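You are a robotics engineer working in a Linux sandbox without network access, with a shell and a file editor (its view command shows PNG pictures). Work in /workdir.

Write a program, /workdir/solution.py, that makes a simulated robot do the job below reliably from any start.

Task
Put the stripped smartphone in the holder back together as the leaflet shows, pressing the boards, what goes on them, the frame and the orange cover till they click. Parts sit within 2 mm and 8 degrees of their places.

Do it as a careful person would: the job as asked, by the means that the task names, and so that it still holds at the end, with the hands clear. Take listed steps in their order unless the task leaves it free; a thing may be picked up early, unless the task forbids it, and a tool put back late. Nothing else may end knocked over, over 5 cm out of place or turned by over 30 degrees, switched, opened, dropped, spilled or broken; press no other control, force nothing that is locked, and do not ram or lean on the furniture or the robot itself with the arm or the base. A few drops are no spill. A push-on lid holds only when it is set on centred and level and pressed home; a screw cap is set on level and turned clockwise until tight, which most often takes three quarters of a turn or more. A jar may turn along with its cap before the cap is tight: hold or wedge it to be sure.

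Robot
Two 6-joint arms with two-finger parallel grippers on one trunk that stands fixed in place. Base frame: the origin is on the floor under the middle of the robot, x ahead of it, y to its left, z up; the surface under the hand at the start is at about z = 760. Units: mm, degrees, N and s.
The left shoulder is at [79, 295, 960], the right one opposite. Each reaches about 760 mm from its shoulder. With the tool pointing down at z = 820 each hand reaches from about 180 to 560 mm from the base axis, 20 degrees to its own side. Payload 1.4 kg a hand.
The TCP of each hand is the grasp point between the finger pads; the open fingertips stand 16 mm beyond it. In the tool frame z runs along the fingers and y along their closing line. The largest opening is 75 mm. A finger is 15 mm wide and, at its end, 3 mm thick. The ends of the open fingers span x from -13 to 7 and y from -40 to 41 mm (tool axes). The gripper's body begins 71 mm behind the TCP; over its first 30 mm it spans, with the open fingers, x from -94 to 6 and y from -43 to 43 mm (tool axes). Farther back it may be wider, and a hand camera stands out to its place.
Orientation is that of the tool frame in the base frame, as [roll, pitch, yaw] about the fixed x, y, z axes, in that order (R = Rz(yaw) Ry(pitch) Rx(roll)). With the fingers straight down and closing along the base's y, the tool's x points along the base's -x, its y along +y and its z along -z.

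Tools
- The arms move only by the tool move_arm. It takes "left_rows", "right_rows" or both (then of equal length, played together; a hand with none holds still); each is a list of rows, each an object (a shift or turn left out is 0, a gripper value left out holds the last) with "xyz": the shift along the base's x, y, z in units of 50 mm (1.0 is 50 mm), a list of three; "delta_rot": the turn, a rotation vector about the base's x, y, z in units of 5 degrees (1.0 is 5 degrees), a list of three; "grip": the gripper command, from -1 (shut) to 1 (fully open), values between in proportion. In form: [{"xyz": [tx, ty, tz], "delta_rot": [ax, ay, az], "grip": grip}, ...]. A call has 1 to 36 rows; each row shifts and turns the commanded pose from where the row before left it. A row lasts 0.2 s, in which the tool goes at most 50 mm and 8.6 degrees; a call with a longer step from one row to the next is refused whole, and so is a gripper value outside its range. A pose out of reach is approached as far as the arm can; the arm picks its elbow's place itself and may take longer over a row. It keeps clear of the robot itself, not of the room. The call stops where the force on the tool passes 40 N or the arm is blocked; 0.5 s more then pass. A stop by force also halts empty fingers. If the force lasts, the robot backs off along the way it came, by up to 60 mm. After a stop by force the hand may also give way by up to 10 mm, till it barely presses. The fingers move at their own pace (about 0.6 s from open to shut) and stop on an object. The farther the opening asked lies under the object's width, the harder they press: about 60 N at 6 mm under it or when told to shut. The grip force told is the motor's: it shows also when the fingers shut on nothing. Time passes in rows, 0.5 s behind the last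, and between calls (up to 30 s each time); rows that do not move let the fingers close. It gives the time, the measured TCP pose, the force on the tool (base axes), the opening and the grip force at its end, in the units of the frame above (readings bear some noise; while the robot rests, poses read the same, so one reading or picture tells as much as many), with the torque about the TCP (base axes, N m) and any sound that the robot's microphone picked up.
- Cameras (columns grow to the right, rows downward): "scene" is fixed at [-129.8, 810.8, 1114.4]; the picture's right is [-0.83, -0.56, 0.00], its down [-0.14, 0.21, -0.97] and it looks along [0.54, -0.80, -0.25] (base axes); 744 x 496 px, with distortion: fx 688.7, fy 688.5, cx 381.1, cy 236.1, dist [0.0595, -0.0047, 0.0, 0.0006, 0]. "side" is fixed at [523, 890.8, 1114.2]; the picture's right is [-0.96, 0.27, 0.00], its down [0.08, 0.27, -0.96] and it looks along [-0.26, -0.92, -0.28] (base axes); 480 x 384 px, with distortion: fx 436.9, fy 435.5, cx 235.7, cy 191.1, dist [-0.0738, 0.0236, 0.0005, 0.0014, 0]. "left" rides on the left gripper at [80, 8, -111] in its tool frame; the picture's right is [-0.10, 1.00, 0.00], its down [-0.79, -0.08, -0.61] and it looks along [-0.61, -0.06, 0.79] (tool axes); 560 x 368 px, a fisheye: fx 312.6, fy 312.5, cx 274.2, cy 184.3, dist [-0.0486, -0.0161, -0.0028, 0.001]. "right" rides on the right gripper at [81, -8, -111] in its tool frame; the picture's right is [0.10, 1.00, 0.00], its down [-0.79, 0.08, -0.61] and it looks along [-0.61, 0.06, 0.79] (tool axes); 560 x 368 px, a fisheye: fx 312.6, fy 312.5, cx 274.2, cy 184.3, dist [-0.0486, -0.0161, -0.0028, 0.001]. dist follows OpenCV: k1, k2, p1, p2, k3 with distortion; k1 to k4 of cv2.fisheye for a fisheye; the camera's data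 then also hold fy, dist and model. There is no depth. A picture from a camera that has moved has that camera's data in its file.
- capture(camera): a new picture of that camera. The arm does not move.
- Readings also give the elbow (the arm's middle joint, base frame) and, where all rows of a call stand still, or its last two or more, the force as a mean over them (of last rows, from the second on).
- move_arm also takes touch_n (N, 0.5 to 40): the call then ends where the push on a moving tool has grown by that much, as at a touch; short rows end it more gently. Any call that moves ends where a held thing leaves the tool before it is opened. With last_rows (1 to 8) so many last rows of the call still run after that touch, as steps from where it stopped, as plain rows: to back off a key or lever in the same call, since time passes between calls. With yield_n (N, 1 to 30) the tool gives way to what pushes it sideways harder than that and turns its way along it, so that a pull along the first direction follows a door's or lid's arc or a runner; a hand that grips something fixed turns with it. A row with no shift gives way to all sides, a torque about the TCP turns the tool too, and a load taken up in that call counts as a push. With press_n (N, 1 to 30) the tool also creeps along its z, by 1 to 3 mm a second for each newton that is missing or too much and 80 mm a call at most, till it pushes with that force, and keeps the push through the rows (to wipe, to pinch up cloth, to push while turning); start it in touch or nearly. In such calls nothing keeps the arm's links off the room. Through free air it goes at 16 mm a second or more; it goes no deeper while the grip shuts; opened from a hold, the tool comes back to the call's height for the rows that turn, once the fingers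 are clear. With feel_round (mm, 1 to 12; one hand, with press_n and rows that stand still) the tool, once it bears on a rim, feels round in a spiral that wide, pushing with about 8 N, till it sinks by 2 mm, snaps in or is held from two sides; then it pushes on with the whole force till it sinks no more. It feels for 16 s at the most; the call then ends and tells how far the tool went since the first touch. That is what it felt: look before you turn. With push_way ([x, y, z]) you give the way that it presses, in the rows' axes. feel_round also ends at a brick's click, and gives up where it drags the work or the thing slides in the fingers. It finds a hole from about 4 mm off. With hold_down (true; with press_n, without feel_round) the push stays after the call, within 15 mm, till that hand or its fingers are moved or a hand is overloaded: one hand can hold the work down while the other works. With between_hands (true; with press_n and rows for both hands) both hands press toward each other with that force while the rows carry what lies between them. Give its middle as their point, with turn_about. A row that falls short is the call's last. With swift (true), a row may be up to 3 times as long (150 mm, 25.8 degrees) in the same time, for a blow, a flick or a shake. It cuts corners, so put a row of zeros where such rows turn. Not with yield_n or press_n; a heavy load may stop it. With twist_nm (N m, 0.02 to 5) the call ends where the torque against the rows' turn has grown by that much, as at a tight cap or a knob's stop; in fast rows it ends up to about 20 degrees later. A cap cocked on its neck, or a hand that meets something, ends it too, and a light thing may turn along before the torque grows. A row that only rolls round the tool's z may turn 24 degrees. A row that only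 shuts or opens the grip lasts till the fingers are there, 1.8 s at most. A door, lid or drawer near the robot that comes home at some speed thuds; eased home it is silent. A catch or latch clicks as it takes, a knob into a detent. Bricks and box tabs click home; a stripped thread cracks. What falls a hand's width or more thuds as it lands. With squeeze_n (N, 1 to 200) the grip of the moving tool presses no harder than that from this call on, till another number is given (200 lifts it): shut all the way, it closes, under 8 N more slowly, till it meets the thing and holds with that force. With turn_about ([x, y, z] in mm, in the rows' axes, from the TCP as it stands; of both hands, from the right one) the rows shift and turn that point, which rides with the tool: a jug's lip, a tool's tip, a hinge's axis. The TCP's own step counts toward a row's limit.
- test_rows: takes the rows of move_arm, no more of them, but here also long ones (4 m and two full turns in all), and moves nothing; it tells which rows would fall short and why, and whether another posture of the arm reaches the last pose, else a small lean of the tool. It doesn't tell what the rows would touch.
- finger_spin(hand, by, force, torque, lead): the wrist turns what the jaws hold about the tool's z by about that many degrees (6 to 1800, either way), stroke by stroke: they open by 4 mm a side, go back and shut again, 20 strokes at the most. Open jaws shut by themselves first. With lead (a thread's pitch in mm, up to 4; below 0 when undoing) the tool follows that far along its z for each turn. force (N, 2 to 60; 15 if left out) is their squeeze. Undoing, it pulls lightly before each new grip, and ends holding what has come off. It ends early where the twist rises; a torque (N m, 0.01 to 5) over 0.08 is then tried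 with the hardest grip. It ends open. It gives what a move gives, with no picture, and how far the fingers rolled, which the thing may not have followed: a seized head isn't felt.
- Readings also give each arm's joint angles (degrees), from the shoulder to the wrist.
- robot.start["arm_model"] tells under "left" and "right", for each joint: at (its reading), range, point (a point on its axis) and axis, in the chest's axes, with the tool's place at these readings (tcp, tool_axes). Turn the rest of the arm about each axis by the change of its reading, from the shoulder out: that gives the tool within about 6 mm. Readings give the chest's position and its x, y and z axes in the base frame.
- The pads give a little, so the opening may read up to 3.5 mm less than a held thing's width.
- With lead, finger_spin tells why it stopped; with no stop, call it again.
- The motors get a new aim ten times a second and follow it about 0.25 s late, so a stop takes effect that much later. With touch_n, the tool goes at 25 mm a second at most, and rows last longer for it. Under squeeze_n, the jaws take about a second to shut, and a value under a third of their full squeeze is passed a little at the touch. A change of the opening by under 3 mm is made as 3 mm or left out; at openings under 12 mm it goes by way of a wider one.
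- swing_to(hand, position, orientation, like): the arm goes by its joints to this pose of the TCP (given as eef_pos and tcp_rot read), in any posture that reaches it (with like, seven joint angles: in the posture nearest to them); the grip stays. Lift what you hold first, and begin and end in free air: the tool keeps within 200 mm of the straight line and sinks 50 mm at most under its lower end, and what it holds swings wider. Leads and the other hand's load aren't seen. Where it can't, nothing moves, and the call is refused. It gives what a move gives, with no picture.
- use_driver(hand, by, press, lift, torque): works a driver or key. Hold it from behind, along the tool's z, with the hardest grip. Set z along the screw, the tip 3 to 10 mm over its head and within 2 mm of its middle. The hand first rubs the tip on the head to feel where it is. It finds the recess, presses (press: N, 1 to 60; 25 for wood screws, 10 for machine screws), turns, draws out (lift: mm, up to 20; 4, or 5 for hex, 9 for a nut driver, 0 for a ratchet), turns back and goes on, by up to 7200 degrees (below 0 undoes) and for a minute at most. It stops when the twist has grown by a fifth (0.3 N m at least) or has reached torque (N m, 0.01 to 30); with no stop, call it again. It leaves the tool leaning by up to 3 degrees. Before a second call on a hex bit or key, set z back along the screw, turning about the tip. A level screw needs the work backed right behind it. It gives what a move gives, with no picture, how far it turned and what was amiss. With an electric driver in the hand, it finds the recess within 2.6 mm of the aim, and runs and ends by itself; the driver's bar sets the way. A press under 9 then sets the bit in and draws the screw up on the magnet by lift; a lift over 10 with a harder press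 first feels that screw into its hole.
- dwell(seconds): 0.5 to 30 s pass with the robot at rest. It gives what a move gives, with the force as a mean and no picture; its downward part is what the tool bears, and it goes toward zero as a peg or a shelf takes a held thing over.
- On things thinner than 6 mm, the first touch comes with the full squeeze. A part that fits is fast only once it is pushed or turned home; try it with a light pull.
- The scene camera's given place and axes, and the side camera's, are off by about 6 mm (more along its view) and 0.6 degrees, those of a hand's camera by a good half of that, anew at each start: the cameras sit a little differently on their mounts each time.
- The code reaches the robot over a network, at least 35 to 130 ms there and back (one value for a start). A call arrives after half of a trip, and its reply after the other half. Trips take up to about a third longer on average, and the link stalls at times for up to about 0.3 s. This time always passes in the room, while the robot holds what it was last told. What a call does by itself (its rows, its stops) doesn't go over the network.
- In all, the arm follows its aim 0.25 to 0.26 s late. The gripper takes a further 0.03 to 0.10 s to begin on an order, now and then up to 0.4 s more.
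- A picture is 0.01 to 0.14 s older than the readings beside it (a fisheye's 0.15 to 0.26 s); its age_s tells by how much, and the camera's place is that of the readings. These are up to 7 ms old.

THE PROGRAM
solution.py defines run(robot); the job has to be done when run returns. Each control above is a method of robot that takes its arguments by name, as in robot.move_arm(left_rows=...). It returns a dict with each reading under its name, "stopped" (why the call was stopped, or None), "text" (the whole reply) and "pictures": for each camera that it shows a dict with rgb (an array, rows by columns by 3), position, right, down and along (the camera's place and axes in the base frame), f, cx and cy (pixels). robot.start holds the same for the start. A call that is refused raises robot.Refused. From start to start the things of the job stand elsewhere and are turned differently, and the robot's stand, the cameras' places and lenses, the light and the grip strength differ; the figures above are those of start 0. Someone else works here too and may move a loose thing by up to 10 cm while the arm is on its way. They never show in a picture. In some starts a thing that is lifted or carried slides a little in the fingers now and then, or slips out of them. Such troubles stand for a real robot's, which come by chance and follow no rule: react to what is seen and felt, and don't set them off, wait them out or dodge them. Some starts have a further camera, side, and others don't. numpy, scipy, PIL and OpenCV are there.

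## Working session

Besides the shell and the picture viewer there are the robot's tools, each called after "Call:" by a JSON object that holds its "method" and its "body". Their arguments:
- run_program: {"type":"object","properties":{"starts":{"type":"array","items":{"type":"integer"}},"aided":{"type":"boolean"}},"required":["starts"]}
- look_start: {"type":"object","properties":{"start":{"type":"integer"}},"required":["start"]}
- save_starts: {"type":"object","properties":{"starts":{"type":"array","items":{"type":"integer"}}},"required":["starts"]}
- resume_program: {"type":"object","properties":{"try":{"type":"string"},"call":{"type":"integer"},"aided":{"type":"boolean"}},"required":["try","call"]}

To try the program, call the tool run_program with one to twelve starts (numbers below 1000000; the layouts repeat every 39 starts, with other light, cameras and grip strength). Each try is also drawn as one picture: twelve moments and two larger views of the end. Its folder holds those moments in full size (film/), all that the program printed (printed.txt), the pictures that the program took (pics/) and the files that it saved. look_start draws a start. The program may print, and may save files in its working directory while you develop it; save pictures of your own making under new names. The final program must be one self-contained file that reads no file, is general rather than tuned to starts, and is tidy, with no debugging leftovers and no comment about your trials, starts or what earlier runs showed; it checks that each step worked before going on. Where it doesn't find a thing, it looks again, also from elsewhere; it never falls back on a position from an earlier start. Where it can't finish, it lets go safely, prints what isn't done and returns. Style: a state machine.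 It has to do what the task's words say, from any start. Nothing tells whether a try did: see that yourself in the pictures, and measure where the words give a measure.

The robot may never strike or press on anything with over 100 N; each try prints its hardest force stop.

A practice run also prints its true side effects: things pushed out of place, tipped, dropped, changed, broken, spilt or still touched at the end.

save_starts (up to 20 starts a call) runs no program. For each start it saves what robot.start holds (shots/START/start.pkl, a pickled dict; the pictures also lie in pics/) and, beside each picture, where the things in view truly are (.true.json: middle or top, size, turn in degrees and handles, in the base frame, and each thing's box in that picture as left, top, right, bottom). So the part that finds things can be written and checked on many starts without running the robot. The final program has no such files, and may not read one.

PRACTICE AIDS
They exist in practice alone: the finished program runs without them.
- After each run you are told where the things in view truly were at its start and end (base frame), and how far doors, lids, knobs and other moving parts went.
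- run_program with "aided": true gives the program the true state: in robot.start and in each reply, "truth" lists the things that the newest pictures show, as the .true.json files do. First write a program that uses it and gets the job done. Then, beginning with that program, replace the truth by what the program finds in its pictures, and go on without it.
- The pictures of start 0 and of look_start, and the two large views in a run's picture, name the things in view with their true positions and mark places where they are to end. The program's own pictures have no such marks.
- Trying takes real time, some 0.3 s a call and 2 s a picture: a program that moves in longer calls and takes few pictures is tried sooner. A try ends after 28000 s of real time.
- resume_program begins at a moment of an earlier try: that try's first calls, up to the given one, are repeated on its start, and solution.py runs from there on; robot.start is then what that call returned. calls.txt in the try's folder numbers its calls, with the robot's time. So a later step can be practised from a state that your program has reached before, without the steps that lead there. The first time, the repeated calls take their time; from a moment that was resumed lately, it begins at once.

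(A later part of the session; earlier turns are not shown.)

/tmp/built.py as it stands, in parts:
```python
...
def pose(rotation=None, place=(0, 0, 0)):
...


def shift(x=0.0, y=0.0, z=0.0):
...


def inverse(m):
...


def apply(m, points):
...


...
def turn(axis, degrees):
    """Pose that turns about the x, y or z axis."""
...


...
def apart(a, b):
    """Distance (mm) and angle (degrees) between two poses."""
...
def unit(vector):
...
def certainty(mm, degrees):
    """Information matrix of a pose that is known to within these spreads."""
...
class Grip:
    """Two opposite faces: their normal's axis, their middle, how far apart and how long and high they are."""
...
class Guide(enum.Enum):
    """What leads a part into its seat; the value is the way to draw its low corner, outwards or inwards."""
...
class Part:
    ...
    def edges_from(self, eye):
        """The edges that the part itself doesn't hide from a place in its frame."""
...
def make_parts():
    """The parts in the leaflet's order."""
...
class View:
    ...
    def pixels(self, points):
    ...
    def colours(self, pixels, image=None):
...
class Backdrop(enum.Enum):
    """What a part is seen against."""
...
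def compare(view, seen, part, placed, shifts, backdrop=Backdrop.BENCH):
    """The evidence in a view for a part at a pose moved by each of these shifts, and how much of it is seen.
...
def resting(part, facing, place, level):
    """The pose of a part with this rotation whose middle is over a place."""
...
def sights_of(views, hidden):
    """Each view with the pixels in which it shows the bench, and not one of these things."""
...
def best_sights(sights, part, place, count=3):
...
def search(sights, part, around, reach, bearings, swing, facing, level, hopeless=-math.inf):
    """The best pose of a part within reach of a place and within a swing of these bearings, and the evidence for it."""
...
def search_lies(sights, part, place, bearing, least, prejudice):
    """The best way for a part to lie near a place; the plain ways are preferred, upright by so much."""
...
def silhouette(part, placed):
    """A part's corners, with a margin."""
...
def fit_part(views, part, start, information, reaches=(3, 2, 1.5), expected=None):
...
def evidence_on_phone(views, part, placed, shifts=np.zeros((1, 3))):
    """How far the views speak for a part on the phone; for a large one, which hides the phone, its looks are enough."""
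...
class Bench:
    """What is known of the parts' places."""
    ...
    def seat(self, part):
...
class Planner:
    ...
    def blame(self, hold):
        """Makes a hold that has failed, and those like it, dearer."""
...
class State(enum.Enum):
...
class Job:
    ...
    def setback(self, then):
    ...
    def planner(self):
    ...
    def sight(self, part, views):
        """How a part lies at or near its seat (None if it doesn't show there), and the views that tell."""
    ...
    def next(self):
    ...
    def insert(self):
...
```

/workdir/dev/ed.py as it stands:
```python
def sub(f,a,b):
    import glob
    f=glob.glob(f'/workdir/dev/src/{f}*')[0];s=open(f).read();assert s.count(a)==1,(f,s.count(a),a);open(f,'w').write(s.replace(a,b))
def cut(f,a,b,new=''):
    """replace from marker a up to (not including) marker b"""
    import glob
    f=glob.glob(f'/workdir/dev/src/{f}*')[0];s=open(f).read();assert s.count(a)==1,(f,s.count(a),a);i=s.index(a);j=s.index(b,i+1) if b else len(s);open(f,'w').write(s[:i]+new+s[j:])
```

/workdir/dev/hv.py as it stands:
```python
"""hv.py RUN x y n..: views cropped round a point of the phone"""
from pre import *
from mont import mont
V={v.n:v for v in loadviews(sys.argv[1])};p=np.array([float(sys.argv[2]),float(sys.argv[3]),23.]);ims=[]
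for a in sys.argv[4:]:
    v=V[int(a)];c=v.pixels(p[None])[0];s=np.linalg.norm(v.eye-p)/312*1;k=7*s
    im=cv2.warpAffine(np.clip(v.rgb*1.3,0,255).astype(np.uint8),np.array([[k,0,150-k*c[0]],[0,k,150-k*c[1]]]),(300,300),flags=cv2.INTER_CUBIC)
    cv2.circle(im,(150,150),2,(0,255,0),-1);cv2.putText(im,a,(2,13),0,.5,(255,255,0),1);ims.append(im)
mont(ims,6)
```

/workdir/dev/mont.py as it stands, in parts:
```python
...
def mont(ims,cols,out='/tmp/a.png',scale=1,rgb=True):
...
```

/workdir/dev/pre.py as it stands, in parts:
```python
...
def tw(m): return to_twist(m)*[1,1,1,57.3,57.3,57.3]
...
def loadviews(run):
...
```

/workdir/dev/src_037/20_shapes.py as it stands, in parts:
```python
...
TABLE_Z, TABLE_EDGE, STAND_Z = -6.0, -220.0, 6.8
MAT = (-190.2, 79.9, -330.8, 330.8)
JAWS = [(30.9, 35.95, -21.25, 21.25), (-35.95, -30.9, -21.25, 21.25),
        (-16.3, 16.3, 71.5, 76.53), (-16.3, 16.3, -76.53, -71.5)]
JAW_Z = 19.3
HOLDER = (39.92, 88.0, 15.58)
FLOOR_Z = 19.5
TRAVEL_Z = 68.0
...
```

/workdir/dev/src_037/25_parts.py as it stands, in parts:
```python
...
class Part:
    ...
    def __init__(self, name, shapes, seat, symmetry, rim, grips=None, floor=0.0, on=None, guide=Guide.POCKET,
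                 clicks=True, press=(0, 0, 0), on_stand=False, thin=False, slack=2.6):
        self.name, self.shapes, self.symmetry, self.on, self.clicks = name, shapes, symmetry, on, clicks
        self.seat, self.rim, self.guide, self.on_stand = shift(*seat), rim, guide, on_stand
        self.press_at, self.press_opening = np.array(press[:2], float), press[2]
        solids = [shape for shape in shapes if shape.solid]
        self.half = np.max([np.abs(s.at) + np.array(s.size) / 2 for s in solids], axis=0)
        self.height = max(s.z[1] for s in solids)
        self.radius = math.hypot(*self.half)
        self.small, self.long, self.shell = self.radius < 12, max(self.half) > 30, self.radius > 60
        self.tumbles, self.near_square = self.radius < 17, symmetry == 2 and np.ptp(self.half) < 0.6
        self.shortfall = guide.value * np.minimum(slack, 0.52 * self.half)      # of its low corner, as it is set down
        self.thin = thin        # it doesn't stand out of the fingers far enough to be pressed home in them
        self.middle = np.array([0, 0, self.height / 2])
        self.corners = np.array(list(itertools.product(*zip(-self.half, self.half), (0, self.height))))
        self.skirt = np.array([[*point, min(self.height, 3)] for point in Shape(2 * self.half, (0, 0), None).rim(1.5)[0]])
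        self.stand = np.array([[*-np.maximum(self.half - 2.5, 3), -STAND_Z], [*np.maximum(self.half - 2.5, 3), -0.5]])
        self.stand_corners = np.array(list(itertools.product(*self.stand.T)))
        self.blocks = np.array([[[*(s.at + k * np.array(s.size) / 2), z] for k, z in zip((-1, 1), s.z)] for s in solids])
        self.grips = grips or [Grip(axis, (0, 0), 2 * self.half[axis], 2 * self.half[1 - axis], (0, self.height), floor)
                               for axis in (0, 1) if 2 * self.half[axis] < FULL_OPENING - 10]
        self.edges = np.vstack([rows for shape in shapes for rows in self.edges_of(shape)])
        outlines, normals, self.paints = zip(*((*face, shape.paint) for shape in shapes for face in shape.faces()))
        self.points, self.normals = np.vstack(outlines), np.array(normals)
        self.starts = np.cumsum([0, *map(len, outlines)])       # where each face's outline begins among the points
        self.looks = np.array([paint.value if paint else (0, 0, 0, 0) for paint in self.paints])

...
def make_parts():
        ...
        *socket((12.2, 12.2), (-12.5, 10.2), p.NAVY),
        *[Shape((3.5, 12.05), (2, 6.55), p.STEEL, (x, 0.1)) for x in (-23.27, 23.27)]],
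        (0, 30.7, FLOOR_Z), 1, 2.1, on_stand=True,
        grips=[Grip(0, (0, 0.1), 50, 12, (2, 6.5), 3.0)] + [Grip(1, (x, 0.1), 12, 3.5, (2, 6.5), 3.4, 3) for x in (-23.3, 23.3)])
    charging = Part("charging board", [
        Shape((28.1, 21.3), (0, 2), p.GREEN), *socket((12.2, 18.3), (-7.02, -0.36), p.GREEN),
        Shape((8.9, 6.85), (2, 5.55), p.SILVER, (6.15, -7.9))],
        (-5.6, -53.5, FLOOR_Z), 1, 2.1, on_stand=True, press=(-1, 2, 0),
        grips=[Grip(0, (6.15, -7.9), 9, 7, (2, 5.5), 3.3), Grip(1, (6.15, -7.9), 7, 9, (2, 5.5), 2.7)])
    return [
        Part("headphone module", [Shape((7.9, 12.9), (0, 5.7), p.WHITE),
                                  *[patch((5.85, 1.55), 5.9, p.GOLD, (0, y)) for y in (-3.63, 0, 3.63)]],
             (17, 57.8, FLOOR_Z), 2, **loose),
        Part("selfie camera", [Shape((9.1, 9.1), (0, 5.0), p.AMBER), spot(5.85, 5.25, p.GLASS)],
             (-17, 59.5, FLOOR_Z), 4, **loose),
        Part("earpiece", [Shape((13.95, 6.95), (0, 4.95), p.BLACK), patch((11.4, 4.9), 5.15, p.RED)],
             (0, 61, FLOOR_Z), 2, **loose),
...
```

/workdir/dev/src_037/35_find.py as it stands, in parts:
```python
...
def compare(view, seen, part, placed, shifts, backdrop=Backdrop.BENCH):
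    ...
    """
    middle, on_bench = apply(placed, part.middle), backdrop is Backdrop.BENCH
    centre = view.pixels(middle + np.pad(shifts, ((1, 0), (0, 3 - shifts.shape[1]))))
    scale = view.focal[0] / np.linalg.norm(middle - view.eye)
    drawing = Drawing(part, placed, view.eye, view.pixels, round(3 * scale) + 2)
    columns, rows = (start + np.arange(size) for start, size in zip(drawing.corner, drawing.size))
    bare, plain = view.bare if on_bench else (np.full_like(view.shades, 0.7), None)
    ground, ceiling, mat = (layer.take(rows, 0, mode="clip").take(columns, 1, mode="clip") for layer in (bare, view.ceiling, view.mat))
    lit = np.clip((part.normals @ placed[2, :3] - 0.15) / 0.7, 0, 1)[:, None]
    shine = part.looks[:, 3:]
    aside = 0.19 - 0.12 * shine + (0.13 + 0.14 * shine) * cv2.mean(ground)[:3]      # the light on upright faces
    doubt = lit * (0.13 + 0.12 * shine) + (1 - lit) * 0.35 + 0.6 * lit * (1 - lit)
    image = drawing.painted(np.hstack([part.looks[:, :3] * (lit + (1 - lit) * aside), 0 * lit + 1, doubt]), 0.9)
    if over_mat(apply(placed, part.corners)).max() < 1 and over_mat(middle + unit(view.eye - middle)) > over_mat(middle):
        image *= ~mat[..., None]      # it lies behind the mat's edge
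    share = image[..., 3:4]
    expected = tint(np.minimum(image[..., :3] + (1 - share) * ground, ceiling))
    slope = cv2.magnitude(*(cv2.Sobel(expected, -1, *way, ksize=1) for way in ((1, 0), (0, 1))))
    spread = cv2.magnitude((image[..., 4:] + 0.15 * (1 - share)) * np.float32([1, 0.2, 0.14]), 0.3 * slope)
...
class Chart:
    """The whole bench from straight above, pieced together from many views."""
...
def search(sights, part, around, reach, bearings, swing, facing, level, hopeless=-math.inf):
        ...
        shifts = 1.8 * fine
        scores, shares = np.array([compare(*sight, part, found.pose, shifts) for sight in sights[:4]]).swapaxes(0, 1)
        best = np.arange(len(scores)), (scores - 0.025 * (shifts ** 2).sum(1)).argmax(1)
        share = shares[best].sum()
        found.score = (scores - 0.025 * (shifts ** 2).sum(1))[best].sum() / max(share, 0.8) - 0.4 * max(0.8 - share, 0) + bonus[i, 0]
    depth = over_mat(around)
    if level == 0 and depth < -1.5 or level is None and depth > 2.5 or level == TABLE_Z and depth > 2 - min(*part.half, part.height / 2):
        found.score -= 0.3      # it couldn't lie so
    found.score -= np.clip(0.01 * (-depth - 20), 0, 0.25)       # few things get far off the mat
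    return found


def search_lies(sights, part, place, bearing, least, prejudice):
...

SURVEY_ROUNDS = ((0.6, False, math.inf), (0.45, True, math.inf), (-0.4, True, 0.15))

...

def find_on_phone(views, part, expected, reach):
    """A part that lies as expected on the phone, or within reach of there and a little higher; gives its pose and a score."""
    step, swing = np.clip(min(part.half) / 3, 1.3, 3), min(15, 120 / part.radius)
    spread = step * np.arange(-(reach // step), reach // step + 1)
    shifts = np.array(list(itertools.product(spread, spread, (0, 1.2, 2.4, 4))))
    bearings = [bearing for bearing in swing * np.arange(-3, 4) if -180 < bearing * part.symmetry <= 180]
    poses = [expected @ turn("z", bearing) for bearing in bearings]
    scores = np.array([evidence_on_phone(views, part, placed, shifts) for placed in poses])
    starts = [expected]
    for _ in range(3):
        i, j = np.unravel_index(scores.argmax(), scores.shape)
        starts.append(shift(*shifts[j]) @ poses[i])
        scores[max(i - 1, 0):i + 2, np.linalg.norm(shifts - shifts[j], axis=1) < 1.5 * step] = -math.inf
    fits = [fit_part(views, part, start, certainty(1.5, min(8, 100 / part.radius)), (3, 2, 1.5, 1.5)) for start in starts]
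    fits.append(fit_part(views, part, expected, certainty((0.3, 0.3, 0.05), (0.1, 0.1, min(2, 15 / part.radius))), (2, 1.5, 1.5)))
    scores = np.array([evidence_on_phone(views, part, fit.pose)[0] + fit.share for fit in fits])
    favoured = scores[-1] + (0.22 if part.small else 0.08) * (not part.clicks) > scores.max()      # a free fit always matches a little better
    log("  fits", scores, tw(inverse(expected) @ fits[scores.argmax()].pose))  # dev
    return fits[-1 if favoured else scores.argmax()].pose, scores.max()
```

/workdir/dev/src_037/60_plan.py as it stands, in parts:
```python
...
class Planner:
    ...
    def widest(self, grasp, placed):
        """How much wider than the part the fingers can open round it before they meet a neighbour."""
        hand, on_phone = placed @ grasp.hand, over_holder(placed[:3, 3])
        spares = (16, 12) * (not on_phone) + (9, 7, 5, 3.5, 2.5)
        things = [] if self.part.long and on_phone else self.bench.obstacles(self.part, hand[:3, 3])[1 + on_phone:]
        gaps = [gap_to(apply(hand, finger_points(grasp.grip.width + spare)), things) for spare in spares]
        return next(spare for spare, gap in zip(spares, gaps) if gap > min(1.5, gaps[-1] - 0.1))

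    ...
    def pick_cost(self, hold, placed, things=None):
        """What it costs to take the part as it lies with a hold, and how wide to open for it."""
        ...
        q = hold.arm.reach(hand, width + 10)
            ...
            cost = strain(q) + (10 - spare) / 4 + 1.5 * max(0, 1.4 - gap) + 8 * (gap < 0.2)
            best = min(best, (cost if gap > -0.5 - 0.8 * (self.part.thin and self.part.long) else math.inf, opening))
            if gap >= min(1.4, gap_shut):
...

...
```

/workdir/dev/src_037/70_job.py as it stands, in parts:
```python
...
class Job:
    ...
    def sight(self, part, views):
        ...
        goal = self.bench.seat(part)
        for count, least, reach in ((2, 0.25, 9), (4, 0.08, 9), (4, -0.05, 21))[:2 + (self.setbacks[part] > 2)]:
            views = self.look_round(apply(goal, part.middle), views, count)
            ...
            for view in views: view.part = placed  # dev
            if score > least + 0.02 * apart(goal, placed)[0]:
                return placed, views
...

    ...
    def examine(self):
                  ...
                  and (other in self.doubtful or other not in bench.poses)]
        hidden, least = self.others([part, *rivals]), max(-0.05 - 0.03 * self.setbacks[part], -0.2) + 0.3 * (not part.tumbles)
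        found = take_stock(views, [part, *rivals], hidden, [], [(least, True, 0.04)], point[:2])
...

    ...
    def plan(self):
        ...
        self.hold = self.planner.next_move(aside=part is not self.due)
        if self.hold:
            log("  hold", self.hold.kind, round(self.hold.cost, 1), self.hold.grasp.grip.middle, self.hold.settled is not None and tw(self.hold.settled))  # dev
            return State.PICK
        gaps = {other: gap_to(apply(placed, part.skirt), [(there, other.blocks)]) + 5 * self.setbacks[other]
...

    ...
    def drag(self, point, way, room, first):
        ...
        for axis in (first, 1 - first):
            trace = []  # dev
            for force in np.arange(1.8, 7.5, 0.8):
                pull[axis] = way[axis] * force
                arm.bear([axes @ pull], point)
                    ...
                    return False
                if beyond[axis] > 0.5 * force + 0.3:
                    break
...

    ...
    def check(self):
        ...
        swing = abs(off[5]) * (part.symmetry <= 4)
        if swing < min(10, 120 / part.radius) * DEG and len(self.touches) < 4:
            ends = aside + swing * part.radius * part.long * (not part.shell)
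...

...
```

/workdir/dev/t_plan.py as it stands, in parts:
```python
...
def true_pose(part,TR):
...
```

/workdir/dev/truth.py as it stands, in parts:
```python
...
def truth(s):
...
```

```bash
cd /workdir/dev; cat > /tmp/tilt.py <<'E'
import sys; sys.path.insert(0,'/workdir/dev')
from pre import *
import glob
parts=make_parts()
from t_plan import true_pose
out=[]
for d in sorted(glob.glob('/workdir/runs/03[5-7]_*')):
    run=d.split('/')[-1];st=int(run.split('start')[1]);TR=truth(st%39)
    todo=[(p,t) for p in parts for n,t in TR.items() if n.endswith(p.name) and p.small and t['tilt']>9 and p.looks[:,3].max()>.8]
    if not todo: continue
    try: V=loadviews(run)[:12]
    except Exception: continue
    for p,t in todo:
        hidden=[HOLDER_CORNERS,KNOB_CORNERS]+[silhouette(o,true_pose(o,TR)[0]) for o in parts if o is not p]
        sights=sights_of(V,hidden);at=t['w'][:2]
        f=search_lies(best_sights(sights,p,at),p,at,0,-2,0.15)
        print(st,p.name,t['w'],t['tilt'],'->',round(f.score,2),f.level,round(math.degrees(math.acos(f.pose[2,2]))) if f.pose is not None else None,flush=True)
E
python /tmp/tilt.py > /tmp/old.txt &
sleep 3; cd /workdir/dev; python - <<'E'
from ed import *
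sub('35','''    lit = np.clip((part.normals @ placed[2, :3] - 0.15) / 0.7, 0, 1)[:, None]
    shine = part.looks[:, 3:]
''','''    normals, sight, shine = part.normals @ placed[:3, :3].T, unit(view.eye - middle), part.looks[:, 3:]
    mirrored = 2 * (normals @ sight)[:, None] * normals[:, 2:] - sight[2]       # a shiny face is bright where it mirrors the ceiling
    lit = (1 - shine) * np.clip((normals[:, 2:] - 0.15) / 0.7, 0, 1) + shine * np.clip((mirrored - 0.1) / 0.35, 0, 1)
''')
E
python /tmp/tilt.py > /tmp/new.txt; wait; paste /tmp/old.txt <(sed -e 's/.*->//' /tmp/new.txt)
```

```text
234 main camera [ -8. 336.   0.] 37 -> 0.22 -6.0 0	 0.22 -6.0 0
248 selfie camera [-194.  167.    0.] 44 -> 0.19 None 40	 0.15 None 40
252 vibration motor [  83. -231.   -1.] 90 -> -0.07 -6.0 90	 -0.07 -6.0 90
258 headphone module [  6. 341.  -2.] 90 -> 0.37 -6.0 0	 0.37 -6.0 0
267 headphone module [-195.  194.    0.] 36 -> 0.93 -6.0 0	 0.93 -6.0 0
287 selfie camera [-194.  167.    0.] 44 -> 0.17 None 40	 0.14 None 40
297 headphone module [  6. 341.  -2.] 90 -> 0.4 -6.0 0	 0.4 -6.0 0
306 headphone module [-195.  194.    0.] 36 -> 0.85 None 34	 0.86 None 34
312 main camera [ -8. 336.   0.] 37 -> -0.03 None 29	 -0.08 -6.0 0
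314 main camera [-195.   94.    1.] 43 -> -0.43 -6.0 0	 -0.43 -6.0 0
318 headphone module [-198.   22.   -2.] 90 -> 1.06 -6.0 90	 1.06 -6.0 90
```

```bash
cd /workdir/dev; cat > /tmp/t314b.py <<'E'
import sys; sys.path.insert(0,'/workdir/dev')
from pre import *
from mont import mont
V=loadviews('037_start314')[:12]
parts=make_parts();TR=truth(2)
from t_plan import true_pose
hidden=[HOLDER_CORNERS,KNOB_CORNERS]+[silhouette(p,true_pose(p,TR)[0]) for p in parts if p.name!='main camera']
sights=sights_of(V,hidden)
p=[p for p in parts if p.name=='main camera'][0]
at=np.array([-195,94.]);B=best_sights(sights,p,at)
f=search(B,p,at,5,np.arange(0,90,30),15,np.eye(4),None);print(f.score,tw(f.pose),apply(f.pose,p.middle))
ims=[]
for q in (f.pose,resting(p,turn('z',0),at,None)):
  print(tw(q),apply(q,p.middle))
  for v,seen in B:
    print(compare(v,seen,p,q,np.zeros((1,2))))
    c=v.pixels(apply(q,p.middle)[None])[0];k=10
    im=cv2.warpAffine(np.clip(v.shades*140,0,255).astype(np.uint8),np.array([[k,0,150-k*c[0]],[0,k,150-k*c[1]]]),(300,300),flags=cv2.INTER_CUBIC)
    for x,y in v.pixels(apply(q,p.edges_from(apply(inverse(q),v.eye))[:,:3])): cv2.circle(im,(int(150+k*(x-c[0])),int(150+k*(y-c[1]))),1,(255,0,255),-1)
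    ims.append(im)
    n=p.normals@q[:3,:3].T;s=unit(v.eye-apply(q,p.middle));m=2*(n@s)*n[:,2]-s[2]
    print('   ',[(round(n[i,2],2),round(m[i],2),v.colours(v.pixels(apply(q,p.points[p.starts[i]:p.starts[i+1]].mean(0))[None])[None],v.shades)[0,0].round(2).tolist()) for i in range(6) if n[i]@s>.15])
mont(ims,3)
E
python /tmp/t314b.py
```

```text
-0.3891143344831076 [-193.37   94.4    -2.59    0.96  -32.87   -3.26] [-195.2    94.4     0.25]
[-193.37   94.4    -2.59    0.96  -32.87   -3.26] [-195.2    94.4     0.25]
(array([-0.36]), array([1.]))
    [(np.float64(0.54), np.float64(-0.42), [0.550000011920929, 0.75, 0.8100000023841858]), (np.float64(0.03), np.float64(-0.98), [0.3100000023841858, 0.2800000011920929, 0.23999999463558197]), (np.float64(0.84), np.float64(0.4), [0.1599999964237213, 0.1599999964237213, 0.1599999964237213])]
(array([-0.43]), array([1.]))
    [(np.float64(0.54), np.float64(-0.36), [0.49000000953674316, 0.7699999809265137, 0.8399999737739563]), (np.float64(0.03), np.float64(-0.75), [0.25999999046325684, 0.28999999165534973, 0.30000001192092896]), (np.float64(0.84), np.float64(0.32), [0.10999999940395355, 0.10999999940395355, 0.11999999731779099])]
(array([-0.39]), array([1.]))
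    [(np.float64(0.54), np.float64(-0.29), [0.75, 0.8999999761581421, 0.8899999856948853]), (np.float64(-0.03), np.float64(-0.78), [0.20000000298023224, 0.20000000298023224, 0.17000000178813934]), (np.float64(0.84), np.float64(0.33), [0.17000000178813934, 0.17000000178813934, 0.15000000596046448])]
[-192.88   94.     -2.25    0.    -39.02    0.  ] [-195.     94.      0.37]
(array([-0.34]), array([1.]))
    [(np.float64(0.63), np.float64(-0.2), [0.5400000214576721, 0.75, 0.800000011920929]), (np.float64(0.0), np.float64(-0.99), [0.36000001430511475, 0.33000001311302185, 0.27000001072883606]), (np.float64(0.78), np.float64(0.2), [0.17000000178813934, 0.17000000178813934, 0.1599999964237213])]
(array([-0.32]), array([1.]))
    [(np.float64(0.63), np.float64(-0.16), [0.5, 0.7699999809265137, 0.8299999833106995]), (np.float64(0.0), np.float64(-0.79), [0.27000001072883606, 0.30000001192092896, 0.30000001192092896]), (np.float64(0.78), np.float64(0.16), [0.09000000357627869, 0.09000000357627869, 0.09000000357627869])]
(array([-0.38]), array([1.]))
    [(np.float64(0.63), np.float64(-0.19), [0.7699999809265137, 0.9100000262260437, 0.8999999761581421]), (np.float64(0.0), np.float64(-0.74), [0.20999999344348907, 0.20999999344348907, 0.17000000178813934]), (np.float64(0.78), np.float64(0.19), [0.18000000715255737, 0.17000000178813934, 0.1599999964237213])]
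```

View /tmp/a.png

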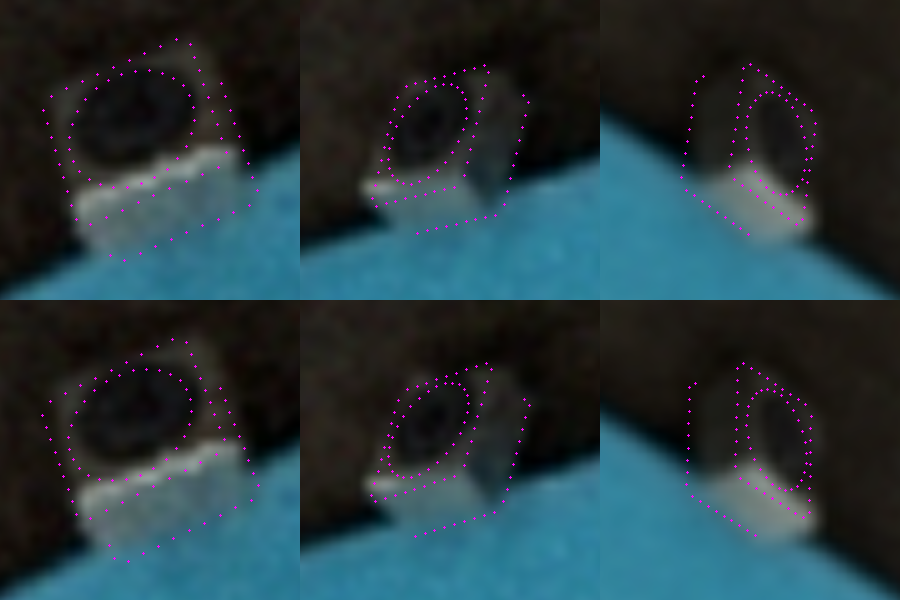

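```bash
cd /workdir/dev; cp src_037/35_find.py src/35_find.py; python - <<'E'
from pre import *
V=loadviews('037_start312')[:12]
ch=Chart(sights_of(V,[HOLDER_CORNERS]))
s=ch.strange
xs=ch.ORIGIN[0]+2*np.arange(s.shape[0]);ys=ch.ORIGIN[1]+2*np.arange(s.shape[1])
m=s[(xs>-188)&(xs<-170)][:,(ys>100)&(ys<330)]
print(ys[(ys>100)&(ys<330)][m.max(0)>.6]); print(xs[(xs>-188)&(xs<-170)][m.max(1)>.6])
E
python - <<'E'
from ed import *
sub('20','''JAW_Z = 19.3
''','''JAW_Z = 19.3
PHONE = (29.75, 70.25)
''')
sub('20','''MAT = (-190.2, 79.9, -330.8, 330.8)
''','''MAT = (-190.2, 79.9, -330.8, 330.8)
LETTERING = (-190, -172, 225, 330)      # printed on the mat
''')
sub('35','''    found.score -= np.clip(0.01 * (-depth - 20), 0, 0.25)       # few things get far off the mat
''','''    found.score -= np.clip(0.01 * (-depth - 20), 0, 0.25)       # few things get far off the mat
    if np.all(around > LETTERING[::2]) and np.all(around < LETTERING[1::2]):
        found.score -= np.interp(found.score, (0.2, 0.6), (0.5, 0.1))
''')
sub('35','(-0.4, True, 0.15))','(-0.65, True, 0.15))')
sub('70','max(-0.05 - 0.03 * self.setbacks[part], -0.2) + 0.3 * (not part.tumbles)','max(-0.05 - 0.05 * self.setbacks[part], -0.45) + 0.4 * (not part.tumbles)')
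# charging board
sub('25','grips=[Grip(0, (6.15, -7.9), 9, 7, (2, 5.5), 3.3), Grip(1','grips=[Grip(0, (6.15, -7.9), 9, 7, (2, 5.5), 3.3, 8), Grip(1')
sub('60','''        return next(spare for spare, gap in zip(spares, gaps) if gap > min(1.5, gaps[-1] - 0.1))''',
'''        return next((spare for spare, gap in zip(spares, gaps) if gap > np.clip(gaps[-1] - 0.1, 0.3, 1.5)), 3.5)''')
# drags
sub('70','''            trace = []  # dev
            for force in np.arange(1.8, 7.5, 0.8):''','''            trace = []  # dev
            enough = math.inf if not self.part.shell else 2.5 if self.part.guide is Guide.LID and axis == 0 else 4.1
            for force in np.arange(1.8, min(7.5, enough + 1.8), 0.8):       # more would tip the phone out of its jaws''')
sub('70','if beyond[axis] > 0.5 * force + 0.3:','if beyond[axis] > (0.5 * force + 0.3 if force < enough else -0.2):')
# strip
sub('25','''        self.middle = np.array([0, 0, self.height / 2])
''','''        self.flimsy = thin and self.long
        self.middle = np.array([0, 0, self.height / 2])
''')
sub('60','0.8 * (self.part.thin and self.part.long)','0.8 * self.part.flimsy')
cut('70','        if swing < min(10, 120 / part.radius) * DEG and len','        if self.hold:\n            self.planner.blame(self.hold)\n        return self.setback(State.PLAN)',
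'''        if swing < min(10, 120 / part.radius + 2 * part.flimsy) * DEG and len(self.touches) < 4 + 2 * part.flimsy:
            ends, rubs = aside + swing * part.radius * part.long * (not part.shell), self.touches.count(State.RUB)
            if part.clicks and not pressed and ends < (1.3 if part.guide is Guide.POCKET else 2.0 + 0.8 * rubs):
                return State.PRESS
            if part.flimsy and aside < 9 or part.guide is Guide.POCKET and aside < min(3.5, 0.65 * min(part.half)) and rubs < 2:
                return State.RUB
''')
# the whole holder
sub('70','''        for count, least, reach in ((2, 0.25, 9), (4, 0.08, 9), (4, -0.05, 21))[:2 + (self.setbacks[part] > 2)]:''',
'''        for count, least, reach in ((2, 0.25, 9), (4, 0.08, 9), (4, -0.05, 21), (4, 0.1, 63))[:2 + 2 * (self.setbacks[part] > 1)]:''')
sub('70','if score > least + 0.02 * apart(goal, placed)[0]:','if score > least + 0.02 * min(apart(goal, placed)[0], 21):')
cut('35','    """A part that lies as expected on the phone, or within','    poses = [expected @ turn("z", bearing) for bearing in bearings]',
'''    """A part that lies as expected on the phone, or within reach of there on it or the holder; gives its pose and a score."""
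    step, swing = np.clip(min(part.half) / 3, 1.3 + reach / 80, 3), min(15, 120 / part.radius) * (1 + (reach > 30))
    spread = step * np.arange(-(reach // step), reach // step + 1)
    shifts = np.array(list(itertools.product(spread, spread, (0, 1.2, 2.4, 4) if reach < 30 else (1, 4))))
    places = np.abs(expected[:2, 3] + shifts[:, :2])
    shifts[np.any(places > np.array(PHONE) + min(part.half) / 2, axis=1) & (shifts[:, 2] < 2), 2] = HOLDER[2] - expected[2, 3]
    shifts = shifts[np.all(places < HOLDER[:2], axis=1)]
    bearings = [bearing for bearing in swing * np.arange(-3, 4) if -180 < bearing * part.symmetry <= 180]
''')
E
cat > /tmp/t318.py <<'E'
import sys; sys.path.insert(0,'/workdir/dev')
from pre import *
V=[v for v in loadviews('037_start318') if v.tag[1]=='sim reader' and v.held is None and v.target is not None]
b=Bench();p=[p for p in b.parts if p.name=='sim reader'][0]
print([v.n for v in V][:20])
for k in (0,6,12):
  for reach in (21,63):
    t=time.process_time();q,s=find_on_phone(V[k:k+4],p,b.seat(p),reach);print(reach,s,tw(q),time.process_time()-t)
E
cd /tmp; python /tmp/t318.py
```

```text
[164. 166. 168. 170. 172. 174. 176. 178. 180. 182. 184. 186. 236. 238. 240. 242. 244. 246. 248. 250. 252. 254. 256. 258. 260. 262. 264. 266. 268. 270. 272. 274. 276. 278. 280. 282. 284. 290. 292.
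 294. 296. 298. 300. 302. 304. 306. 308. 310. 312. 314. 316. 318. 320. 322.]
[-186. -184. -182. -180. -178. -176. -174. -172.]
[617, 619, 621, 623, 625, 627, 656, 658, 660, 662, 664, 666, 695, 697, 699, 701, 703, 706, 735, 737]
21 0.06316117432226032 [29.35 31.25 22.13 -5.36 14.46 -6.19] 1.263279643
63 0.032974524634775404 [30.17 30.65 22.22  4.17 10.38 72.36] 2.0378484240000003
21 0.12002881874433555 [30.85 32.28 21.26  7.49  2.75  0.57] 0.8253083349999999
63 0.08812060570053837 [30.02 31.44 21.95 11.04 -0.37 81.77] 1.124382487
21 0.27183775419063494 [ 30.39  30.46  21.26  -5.1    6.36 -13.28] 0.653509959
63 0.17325187055515365 [ 33.23  31.27  23.2    1.53  -0.96 -84.95] 1.0971699060000004
```

```bash
cd /workdir/dev; python hv.py 037_start318 32 30 617 619 621 623 625 627 656 658 660 662 664 666; python - <<'E'
from pre import *
V=[v for v in loadviews('037_start318') if v.tag[1]=='sim reader' and v.held is None and v.target is not None]
b=Bench();p=[p for p in b.parts if p.name=='sim reader'][0]
for k in (0,6,12):
  best=max((evidence_on_phone(V[k:k+4],p,shift(x,y,z)@turn('z',a))[0],x,y,z,a) for x in range(30,43,2) for y in range(26,36,2) for z in (15.6,) for a in range(0,180,15));print(best, [v.eye.round() for v in V[k:k+4]])
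E
```

```text
(np.float64(-0.35424673365673087), 30, 32, 15.6, 0) [array([ 57., -74., 153.]), array([ 28.,  23., 191.]), array([-59., 139., 127.]), array([-44., 111., 153.])]
(np.float64(-0.30567909059175663), 30, 28, 15.6, 0) [array([ 59., 113., 156.]), array([-43., -58., 153.]), array([  0.,  18., 187.]), array([-189.,  301.,  181.])]
(np.float64(-0.1764407249216202), 30, 32, 15.6, 0) [array([-47.,  49., 180.]), array([ 55., -73., 154.]), array([ 28.,  22., 191.]), array([-126.,  105.,   90.])]
```

View /tmp/a.png

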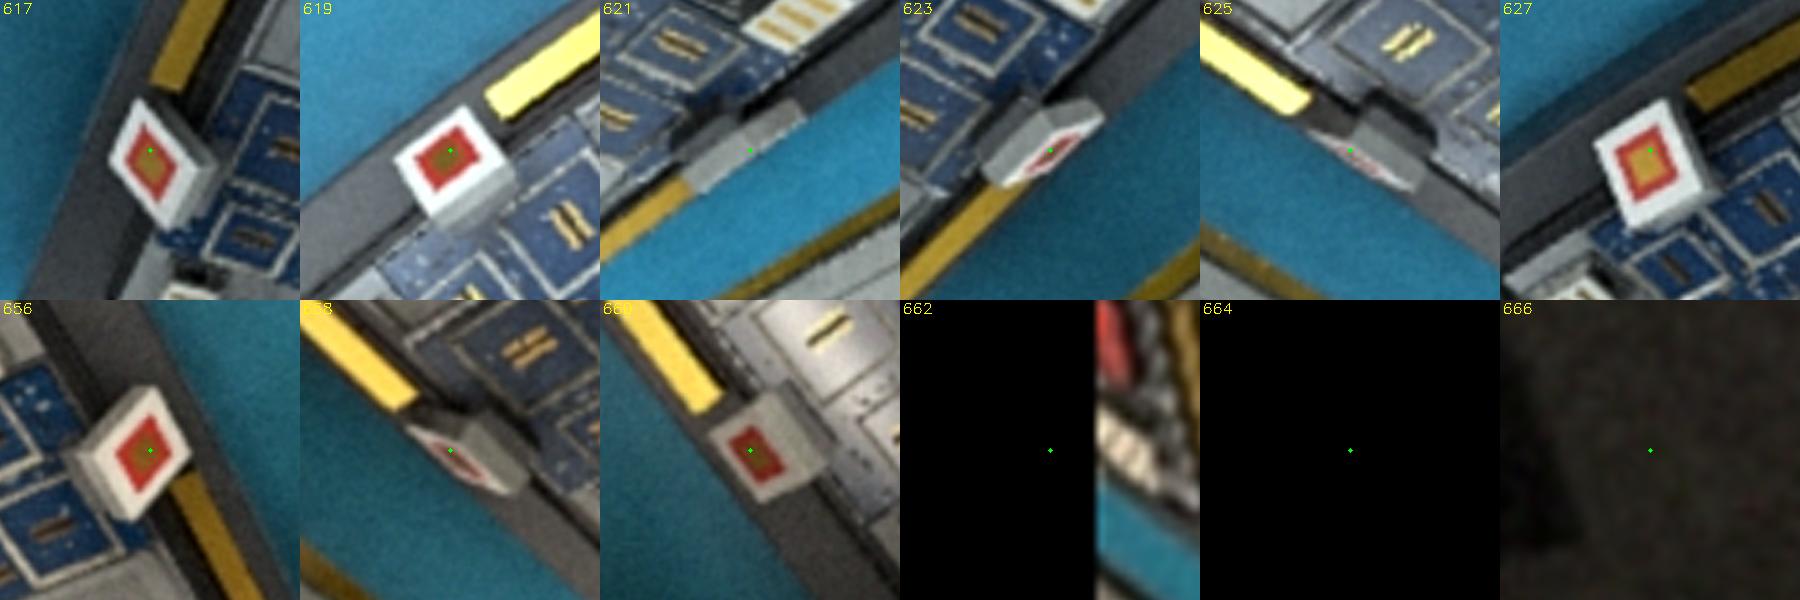

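```bash
cd /workdir/dev; python - <<'E'
from ed import *
cut('35','def find_on_phone(','    fits = [fit_part(views, part, start, certainty(1.5',
'''def likeliest(views, part, poses, shifts, count):
    """Those of these poses, each moved by each of these shifts, for which the views speak most; no two are alike."""
    scores, found = np.array([evidence_on_phone(views, part, placed, shifts) for placed in poses]), []
    for _ in range(count):
        i, j = np.unravel_index(scores.argmax(), scores.shape)
        found.append(shift(*shifts[j]) @ poses[i])
        scores[max(i - 1, 0):i + 2, np.linalg.norm(shifts - shifts[j], axis=1) < 2 + np.ptp(shifts) / 25] = -math.inf
    return found


def find_on_phone(views, part, expected, reach):
    """A part that lies as expected on the phone or within reach of there, if that is far even askew; gives its pose and a score."""
    far = reach > 30
    step, swing = np.clip(min(part.half) / 3, 1.3 + far, 3), min(15, 120 / part.radius) * (1 + far)
    spread = step * np.arange(-(reach // step), reach // step + 1)
    shifts = np.array(list(itertools.product(spread, spread, (-4, 0, 3) if far else (0, 1.2, 2.4, 4))))
    shifts = shifts[np.all(np.abs(expected[:2, 3] + shifts[:, :2]) < HOLDER[:2], axis=1)]
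    bearings = [bearing for bearing in swing * np.arange(-3, 4) if -180 < bearing * part.symmetry <= 180]
    starts = [expected, *likeliest(views, part, [expected @ turn("z", bearing) for bearing in bearings], shifts, 3)]
    if far and not part.shell:
        about = np.array(list(itertools.product(*[np.arange(-4, 4.1, 2)] * 3)))
        tilts = [turn("z", bearing) @ turn(axis, tilt) for axis in "yx"[:1 + part.tumbles] for tilt in (30, 58, 90)
                 for bearing in range(0, 360, 20 if part.tumbles else 180)]
        for start in starts[1:]:
            starts += likeliest(views, part, [start @ shift(*part.middle) @ tilt @ shift(*-part.middle) for tilt in tilts], about, 1)
''')
sub('35','''+ fit.share for fit in fits])
''','''+ fit.share - 0.2 * (fit.pose[2, 2] < 0.9) for fit in fits])
''')
sub('20','''PHONE = (29.75, 70.25)
''','')
sub('20','(-190, -172, 225, 330)','(-190, -170, 228, 330)')
E
python /tmp/t318.py; cat > /tmp/tfalse.py <<'E'
import sys; sys.path.insert(0,'/workdir/dev')
from pre import *
A=loadviews('037_start318')
V=[v for v in A if v.tag[1]=='sim reader' and v.held is None and v.target is not None]
b=Bench()
for p in b.parts[7:14]:
    t=time.process_time();q,s=find_on_phone(V[:4],p,b.seat(p),63);print(p.name,round(s,2),tw(q),round(time.process_time()-t,1))
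A=loadviews('037_start316')
V=[v for v in A if v.tag[1]=='link strip' and v.held is None and v.target is not None];print([v.n for v in V])
p=b.parts[12]
for k in (3,6,9):
    q,s=find_on_phone(V[k:k+4],p,b.seat(p),63);print(p.name,round(s,2),tw(q))
E
python /tmp/tfalse.py; python hv.py 037_start316 0 -15 $(python - <<'E'
from pre import *
print(*[v.n for v in loadviews('037_start316') if v.tag[1]=='link strip' and v.held is None][3:21])
E
)
```

```text
[617, 619, 621, 623, 625, 627, 656, 658, 660, 662, 664, 666, 695, 697, 699, 701, 703, 706, 735, 737]
21 0.06316117432226032 [29.35 31.25 22.13 -5.36 14.46 -6.19] 1.3077352059999998
63 0.07115048714980826 [31.33 31.99 21.18  4.09  6.98 -0.3 ] 7.868698896
21 0.12002881874433555 [30.85 32.28 21.26  7.49  2.75  0.57] 0.7218504719999999
63 0.13134642927904075 [30.89 32.39 21.23  8.03  0.89 -1.26] 5.487768197000001
21 0.27183775419063494 [ 30.39  30.46  21.26  -5.1    6.36 -13.28] 0.8464280630000012
63 0.3223183999467553 [27.97 31.03 20.82 24.61 25.68 86.66] 5.362620920000001
shield can -0.0 [-18.01  59.2   21.2    1.76 -14.69 -73.58] 7.3
wide camera -0.04 [ 1.16 34.34 17.37  1.05 -7.85 20.52] 4.1
main camera -0.18 [-13.02  41.09  21.6   -0.28   1.41   2.06] 4.2
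loudspeaker -0.07 [ 37.51 -29.64  16.1    0.06 -17.23   0.55] 5.9
battery 0.15 [ -0.24 -14.37  19.54   0.08   0.01   0.77] 4.5
link strip -0.08 [   3.74  -63.63   22.7   117.83   11.54 -120.76] 4.9
connector clip 0.14 [ 17.79  60.38  23.76  10.17 -12.32 -91.59] 7.3
[655, 657, 659, 661, 704, 706, 708, 756, 758, 760, 762, 764, 766, 795, 797, 799, 802, 804, 806, 808, 810, 812, 814, 816, 818, 820, 822, 824, 826, 828, 830, 832, 834, 836, 838, 840, 842]
link strip 0.42 [  1.04 -12.21  20.81   0.06  -4.    -0.67]
link strip 0.12 [ 5.2  -3.38 18.03  3.89 25.19 -5.  ]
link strip 0.01 [  2.84 -13.84  19.67   0.17   2.07  -0.52]
```

View /tmp/a.png

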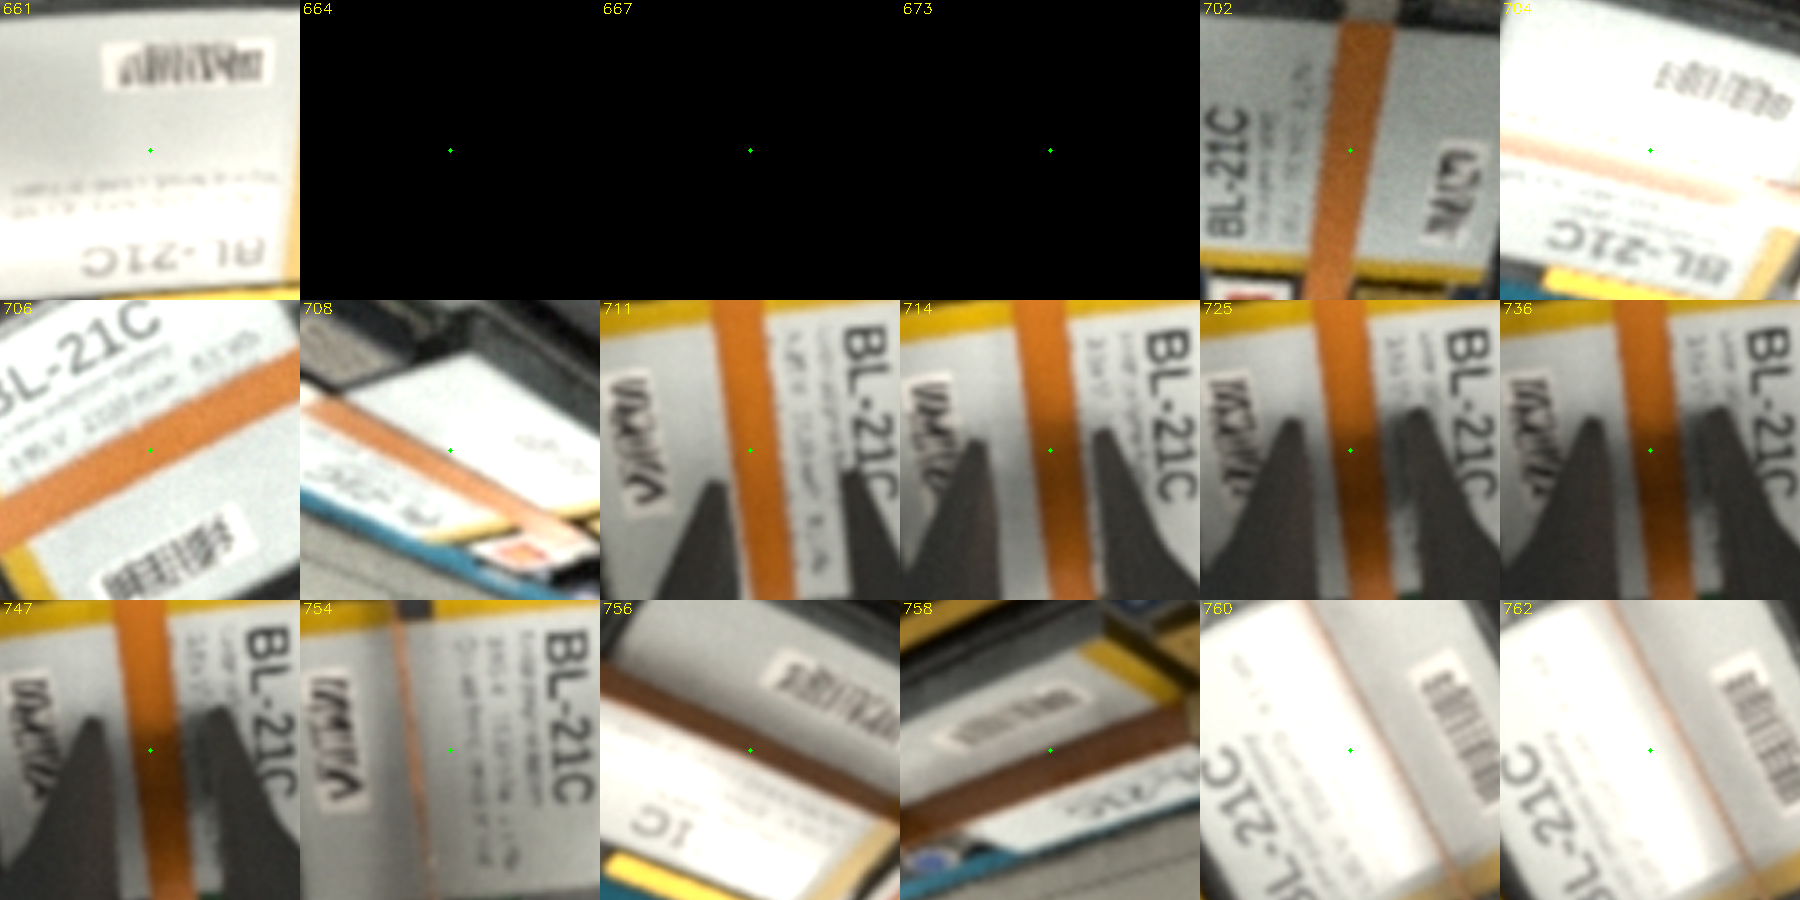

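```bash
cd /workdir/dev; cat > /tmp/t318b.py <<'E'
import sys; sys.path.insert(0,'/workdir/dev')
from pre import *
from mont import mont
V=[v for v in loadviews('037_start318') if v.tag[1]=='sim reader' and v.held is None and v.target is not None]
b=Bench();p=[p for p in b.parts if p.name=='sim reader'][0]
about=np.array(list(itertools.product(*[np.arange(-4, 4.1, 1)] * 3)));ims=[]
for k in (0,6):
  W=V[k:k+4]
  for tilt in (30,45,58,70):
    q=likeliest(W,p,[shift(32,30,22)@turn('z',a)@turn('y',tilt)@turn('z',c)@shift(*-p.middle) for a in (-10,0,10) for c in (0,90)],about,1)[0]
    f=fit_part(W,p,q,certainty(1.5,8),(3,2,1.5,1.5))
    print(k,tilt,tw(q),evidence_on_phone(W,p,q),'fit',tw(f.pose),evidence_on_phone(W,p,f.pose),round(f.share,2),[ (compare(v,v.free,p,f.pose,np.zeros((1,3)),Backdrop.PHONE)[0].round(2)) for v in W])
    if tilt==45:
      for v in W[:4]:
        q=f.pose;c=v.pixels(apply(q,p.middle)[None])[0];kk=6
        im=cv2.warpAffine(np.clip(v.shades*140,0,255).astype(np.uint8),np.array([[kk,0,150-kk*c[0]],[0,kk,150-kk*c[1]]]),(300,300),flags=cv2.INTER_CUBIC)
        for x,y in v.pixels(apply(q,p.edges_from(apply(inverse(q),v.eye))[:,:3])): cv2.circle(im,(int(150+kk*(x-c[0])),int(150+kk*(y-c[1]))),1,(255,0,255),-1)
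        ims.append(im)
mont(ims,4)
E
python /tmp/t318b.py
```

```text
0 30 [29.09 30.84 21.4  -2.62 29.93  9.77] [-0.18] fit [ 28.82  30.72  21.83 -10.09  40.    -5.12] [-0.32] 0.47 [array([0.06]), array([-0.21]), array([-0.73]), array([-0.4])]
0 45 [29.71 30.23 24.69  3.93 44.89 -9.48] [-0.31] fit [29.28 30.7  25.69  7.55 48.64 -8.03] [-0.32] 0.35 [array([-0.3]), array([-0.36]), array([-0.5]), array([-0.13])]
0 58 [28.45 30.73 22.02 -5.06 57.85  9.13] [-0.19] fit [28.64 30.5  22.33 -1.74 56.91 13.26] [-0.26] 0.42 [array([-0.12]), array([-0.25]), array([-0.5]), array([-0.17])]
0 70 [27.29 30.7  21.37 -6.11 69.82  8.72] [-0.21] fit [27.97 31.6  20.25 -3.91 64.72  4.76] [-0.2] 0.4 [array([-0.17]), array([-0.17]), array([-0.46]), array([-0.])]
6 30 [29.07 31.   21.4   0.   30.    0.  ] [-0.14] fit [28.72 30.78 22.14 -5.74 43.35 -7.83] [-0.32] 0.51 [array([-0.16]), array([-0.5]), array([-0.31]), array([0.])]
6 45 [28.69 31.   21.69 35.18 35.18 84.93] [-0.3] fit [28.58 31.07 22.16 37.52 36.2  84.15] [-0.31] 0.81 [array([-0.18]), array([-0.47]), array([-0.27]), array([0.])]
6 58 [28.43 31.   23.02 45.2  45.2  81.54] [-0.16] fit [28.58 31.07 22.17 37.53 36.25 84.11] [-0.31] 0.81 [array([-0.18]), array([-0.47]), array([-0.27]), array([0.])]
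6 70 [27.29 31.3  21.37  6.11 69.82 -8.72] [-0.2] fit [28.1  30.64 20.66  7.36 62.95 -1.53] [-0.22] 0.34 [array([-0.25]), array([-0.21]), array([-0.19]), array([0.])]
```

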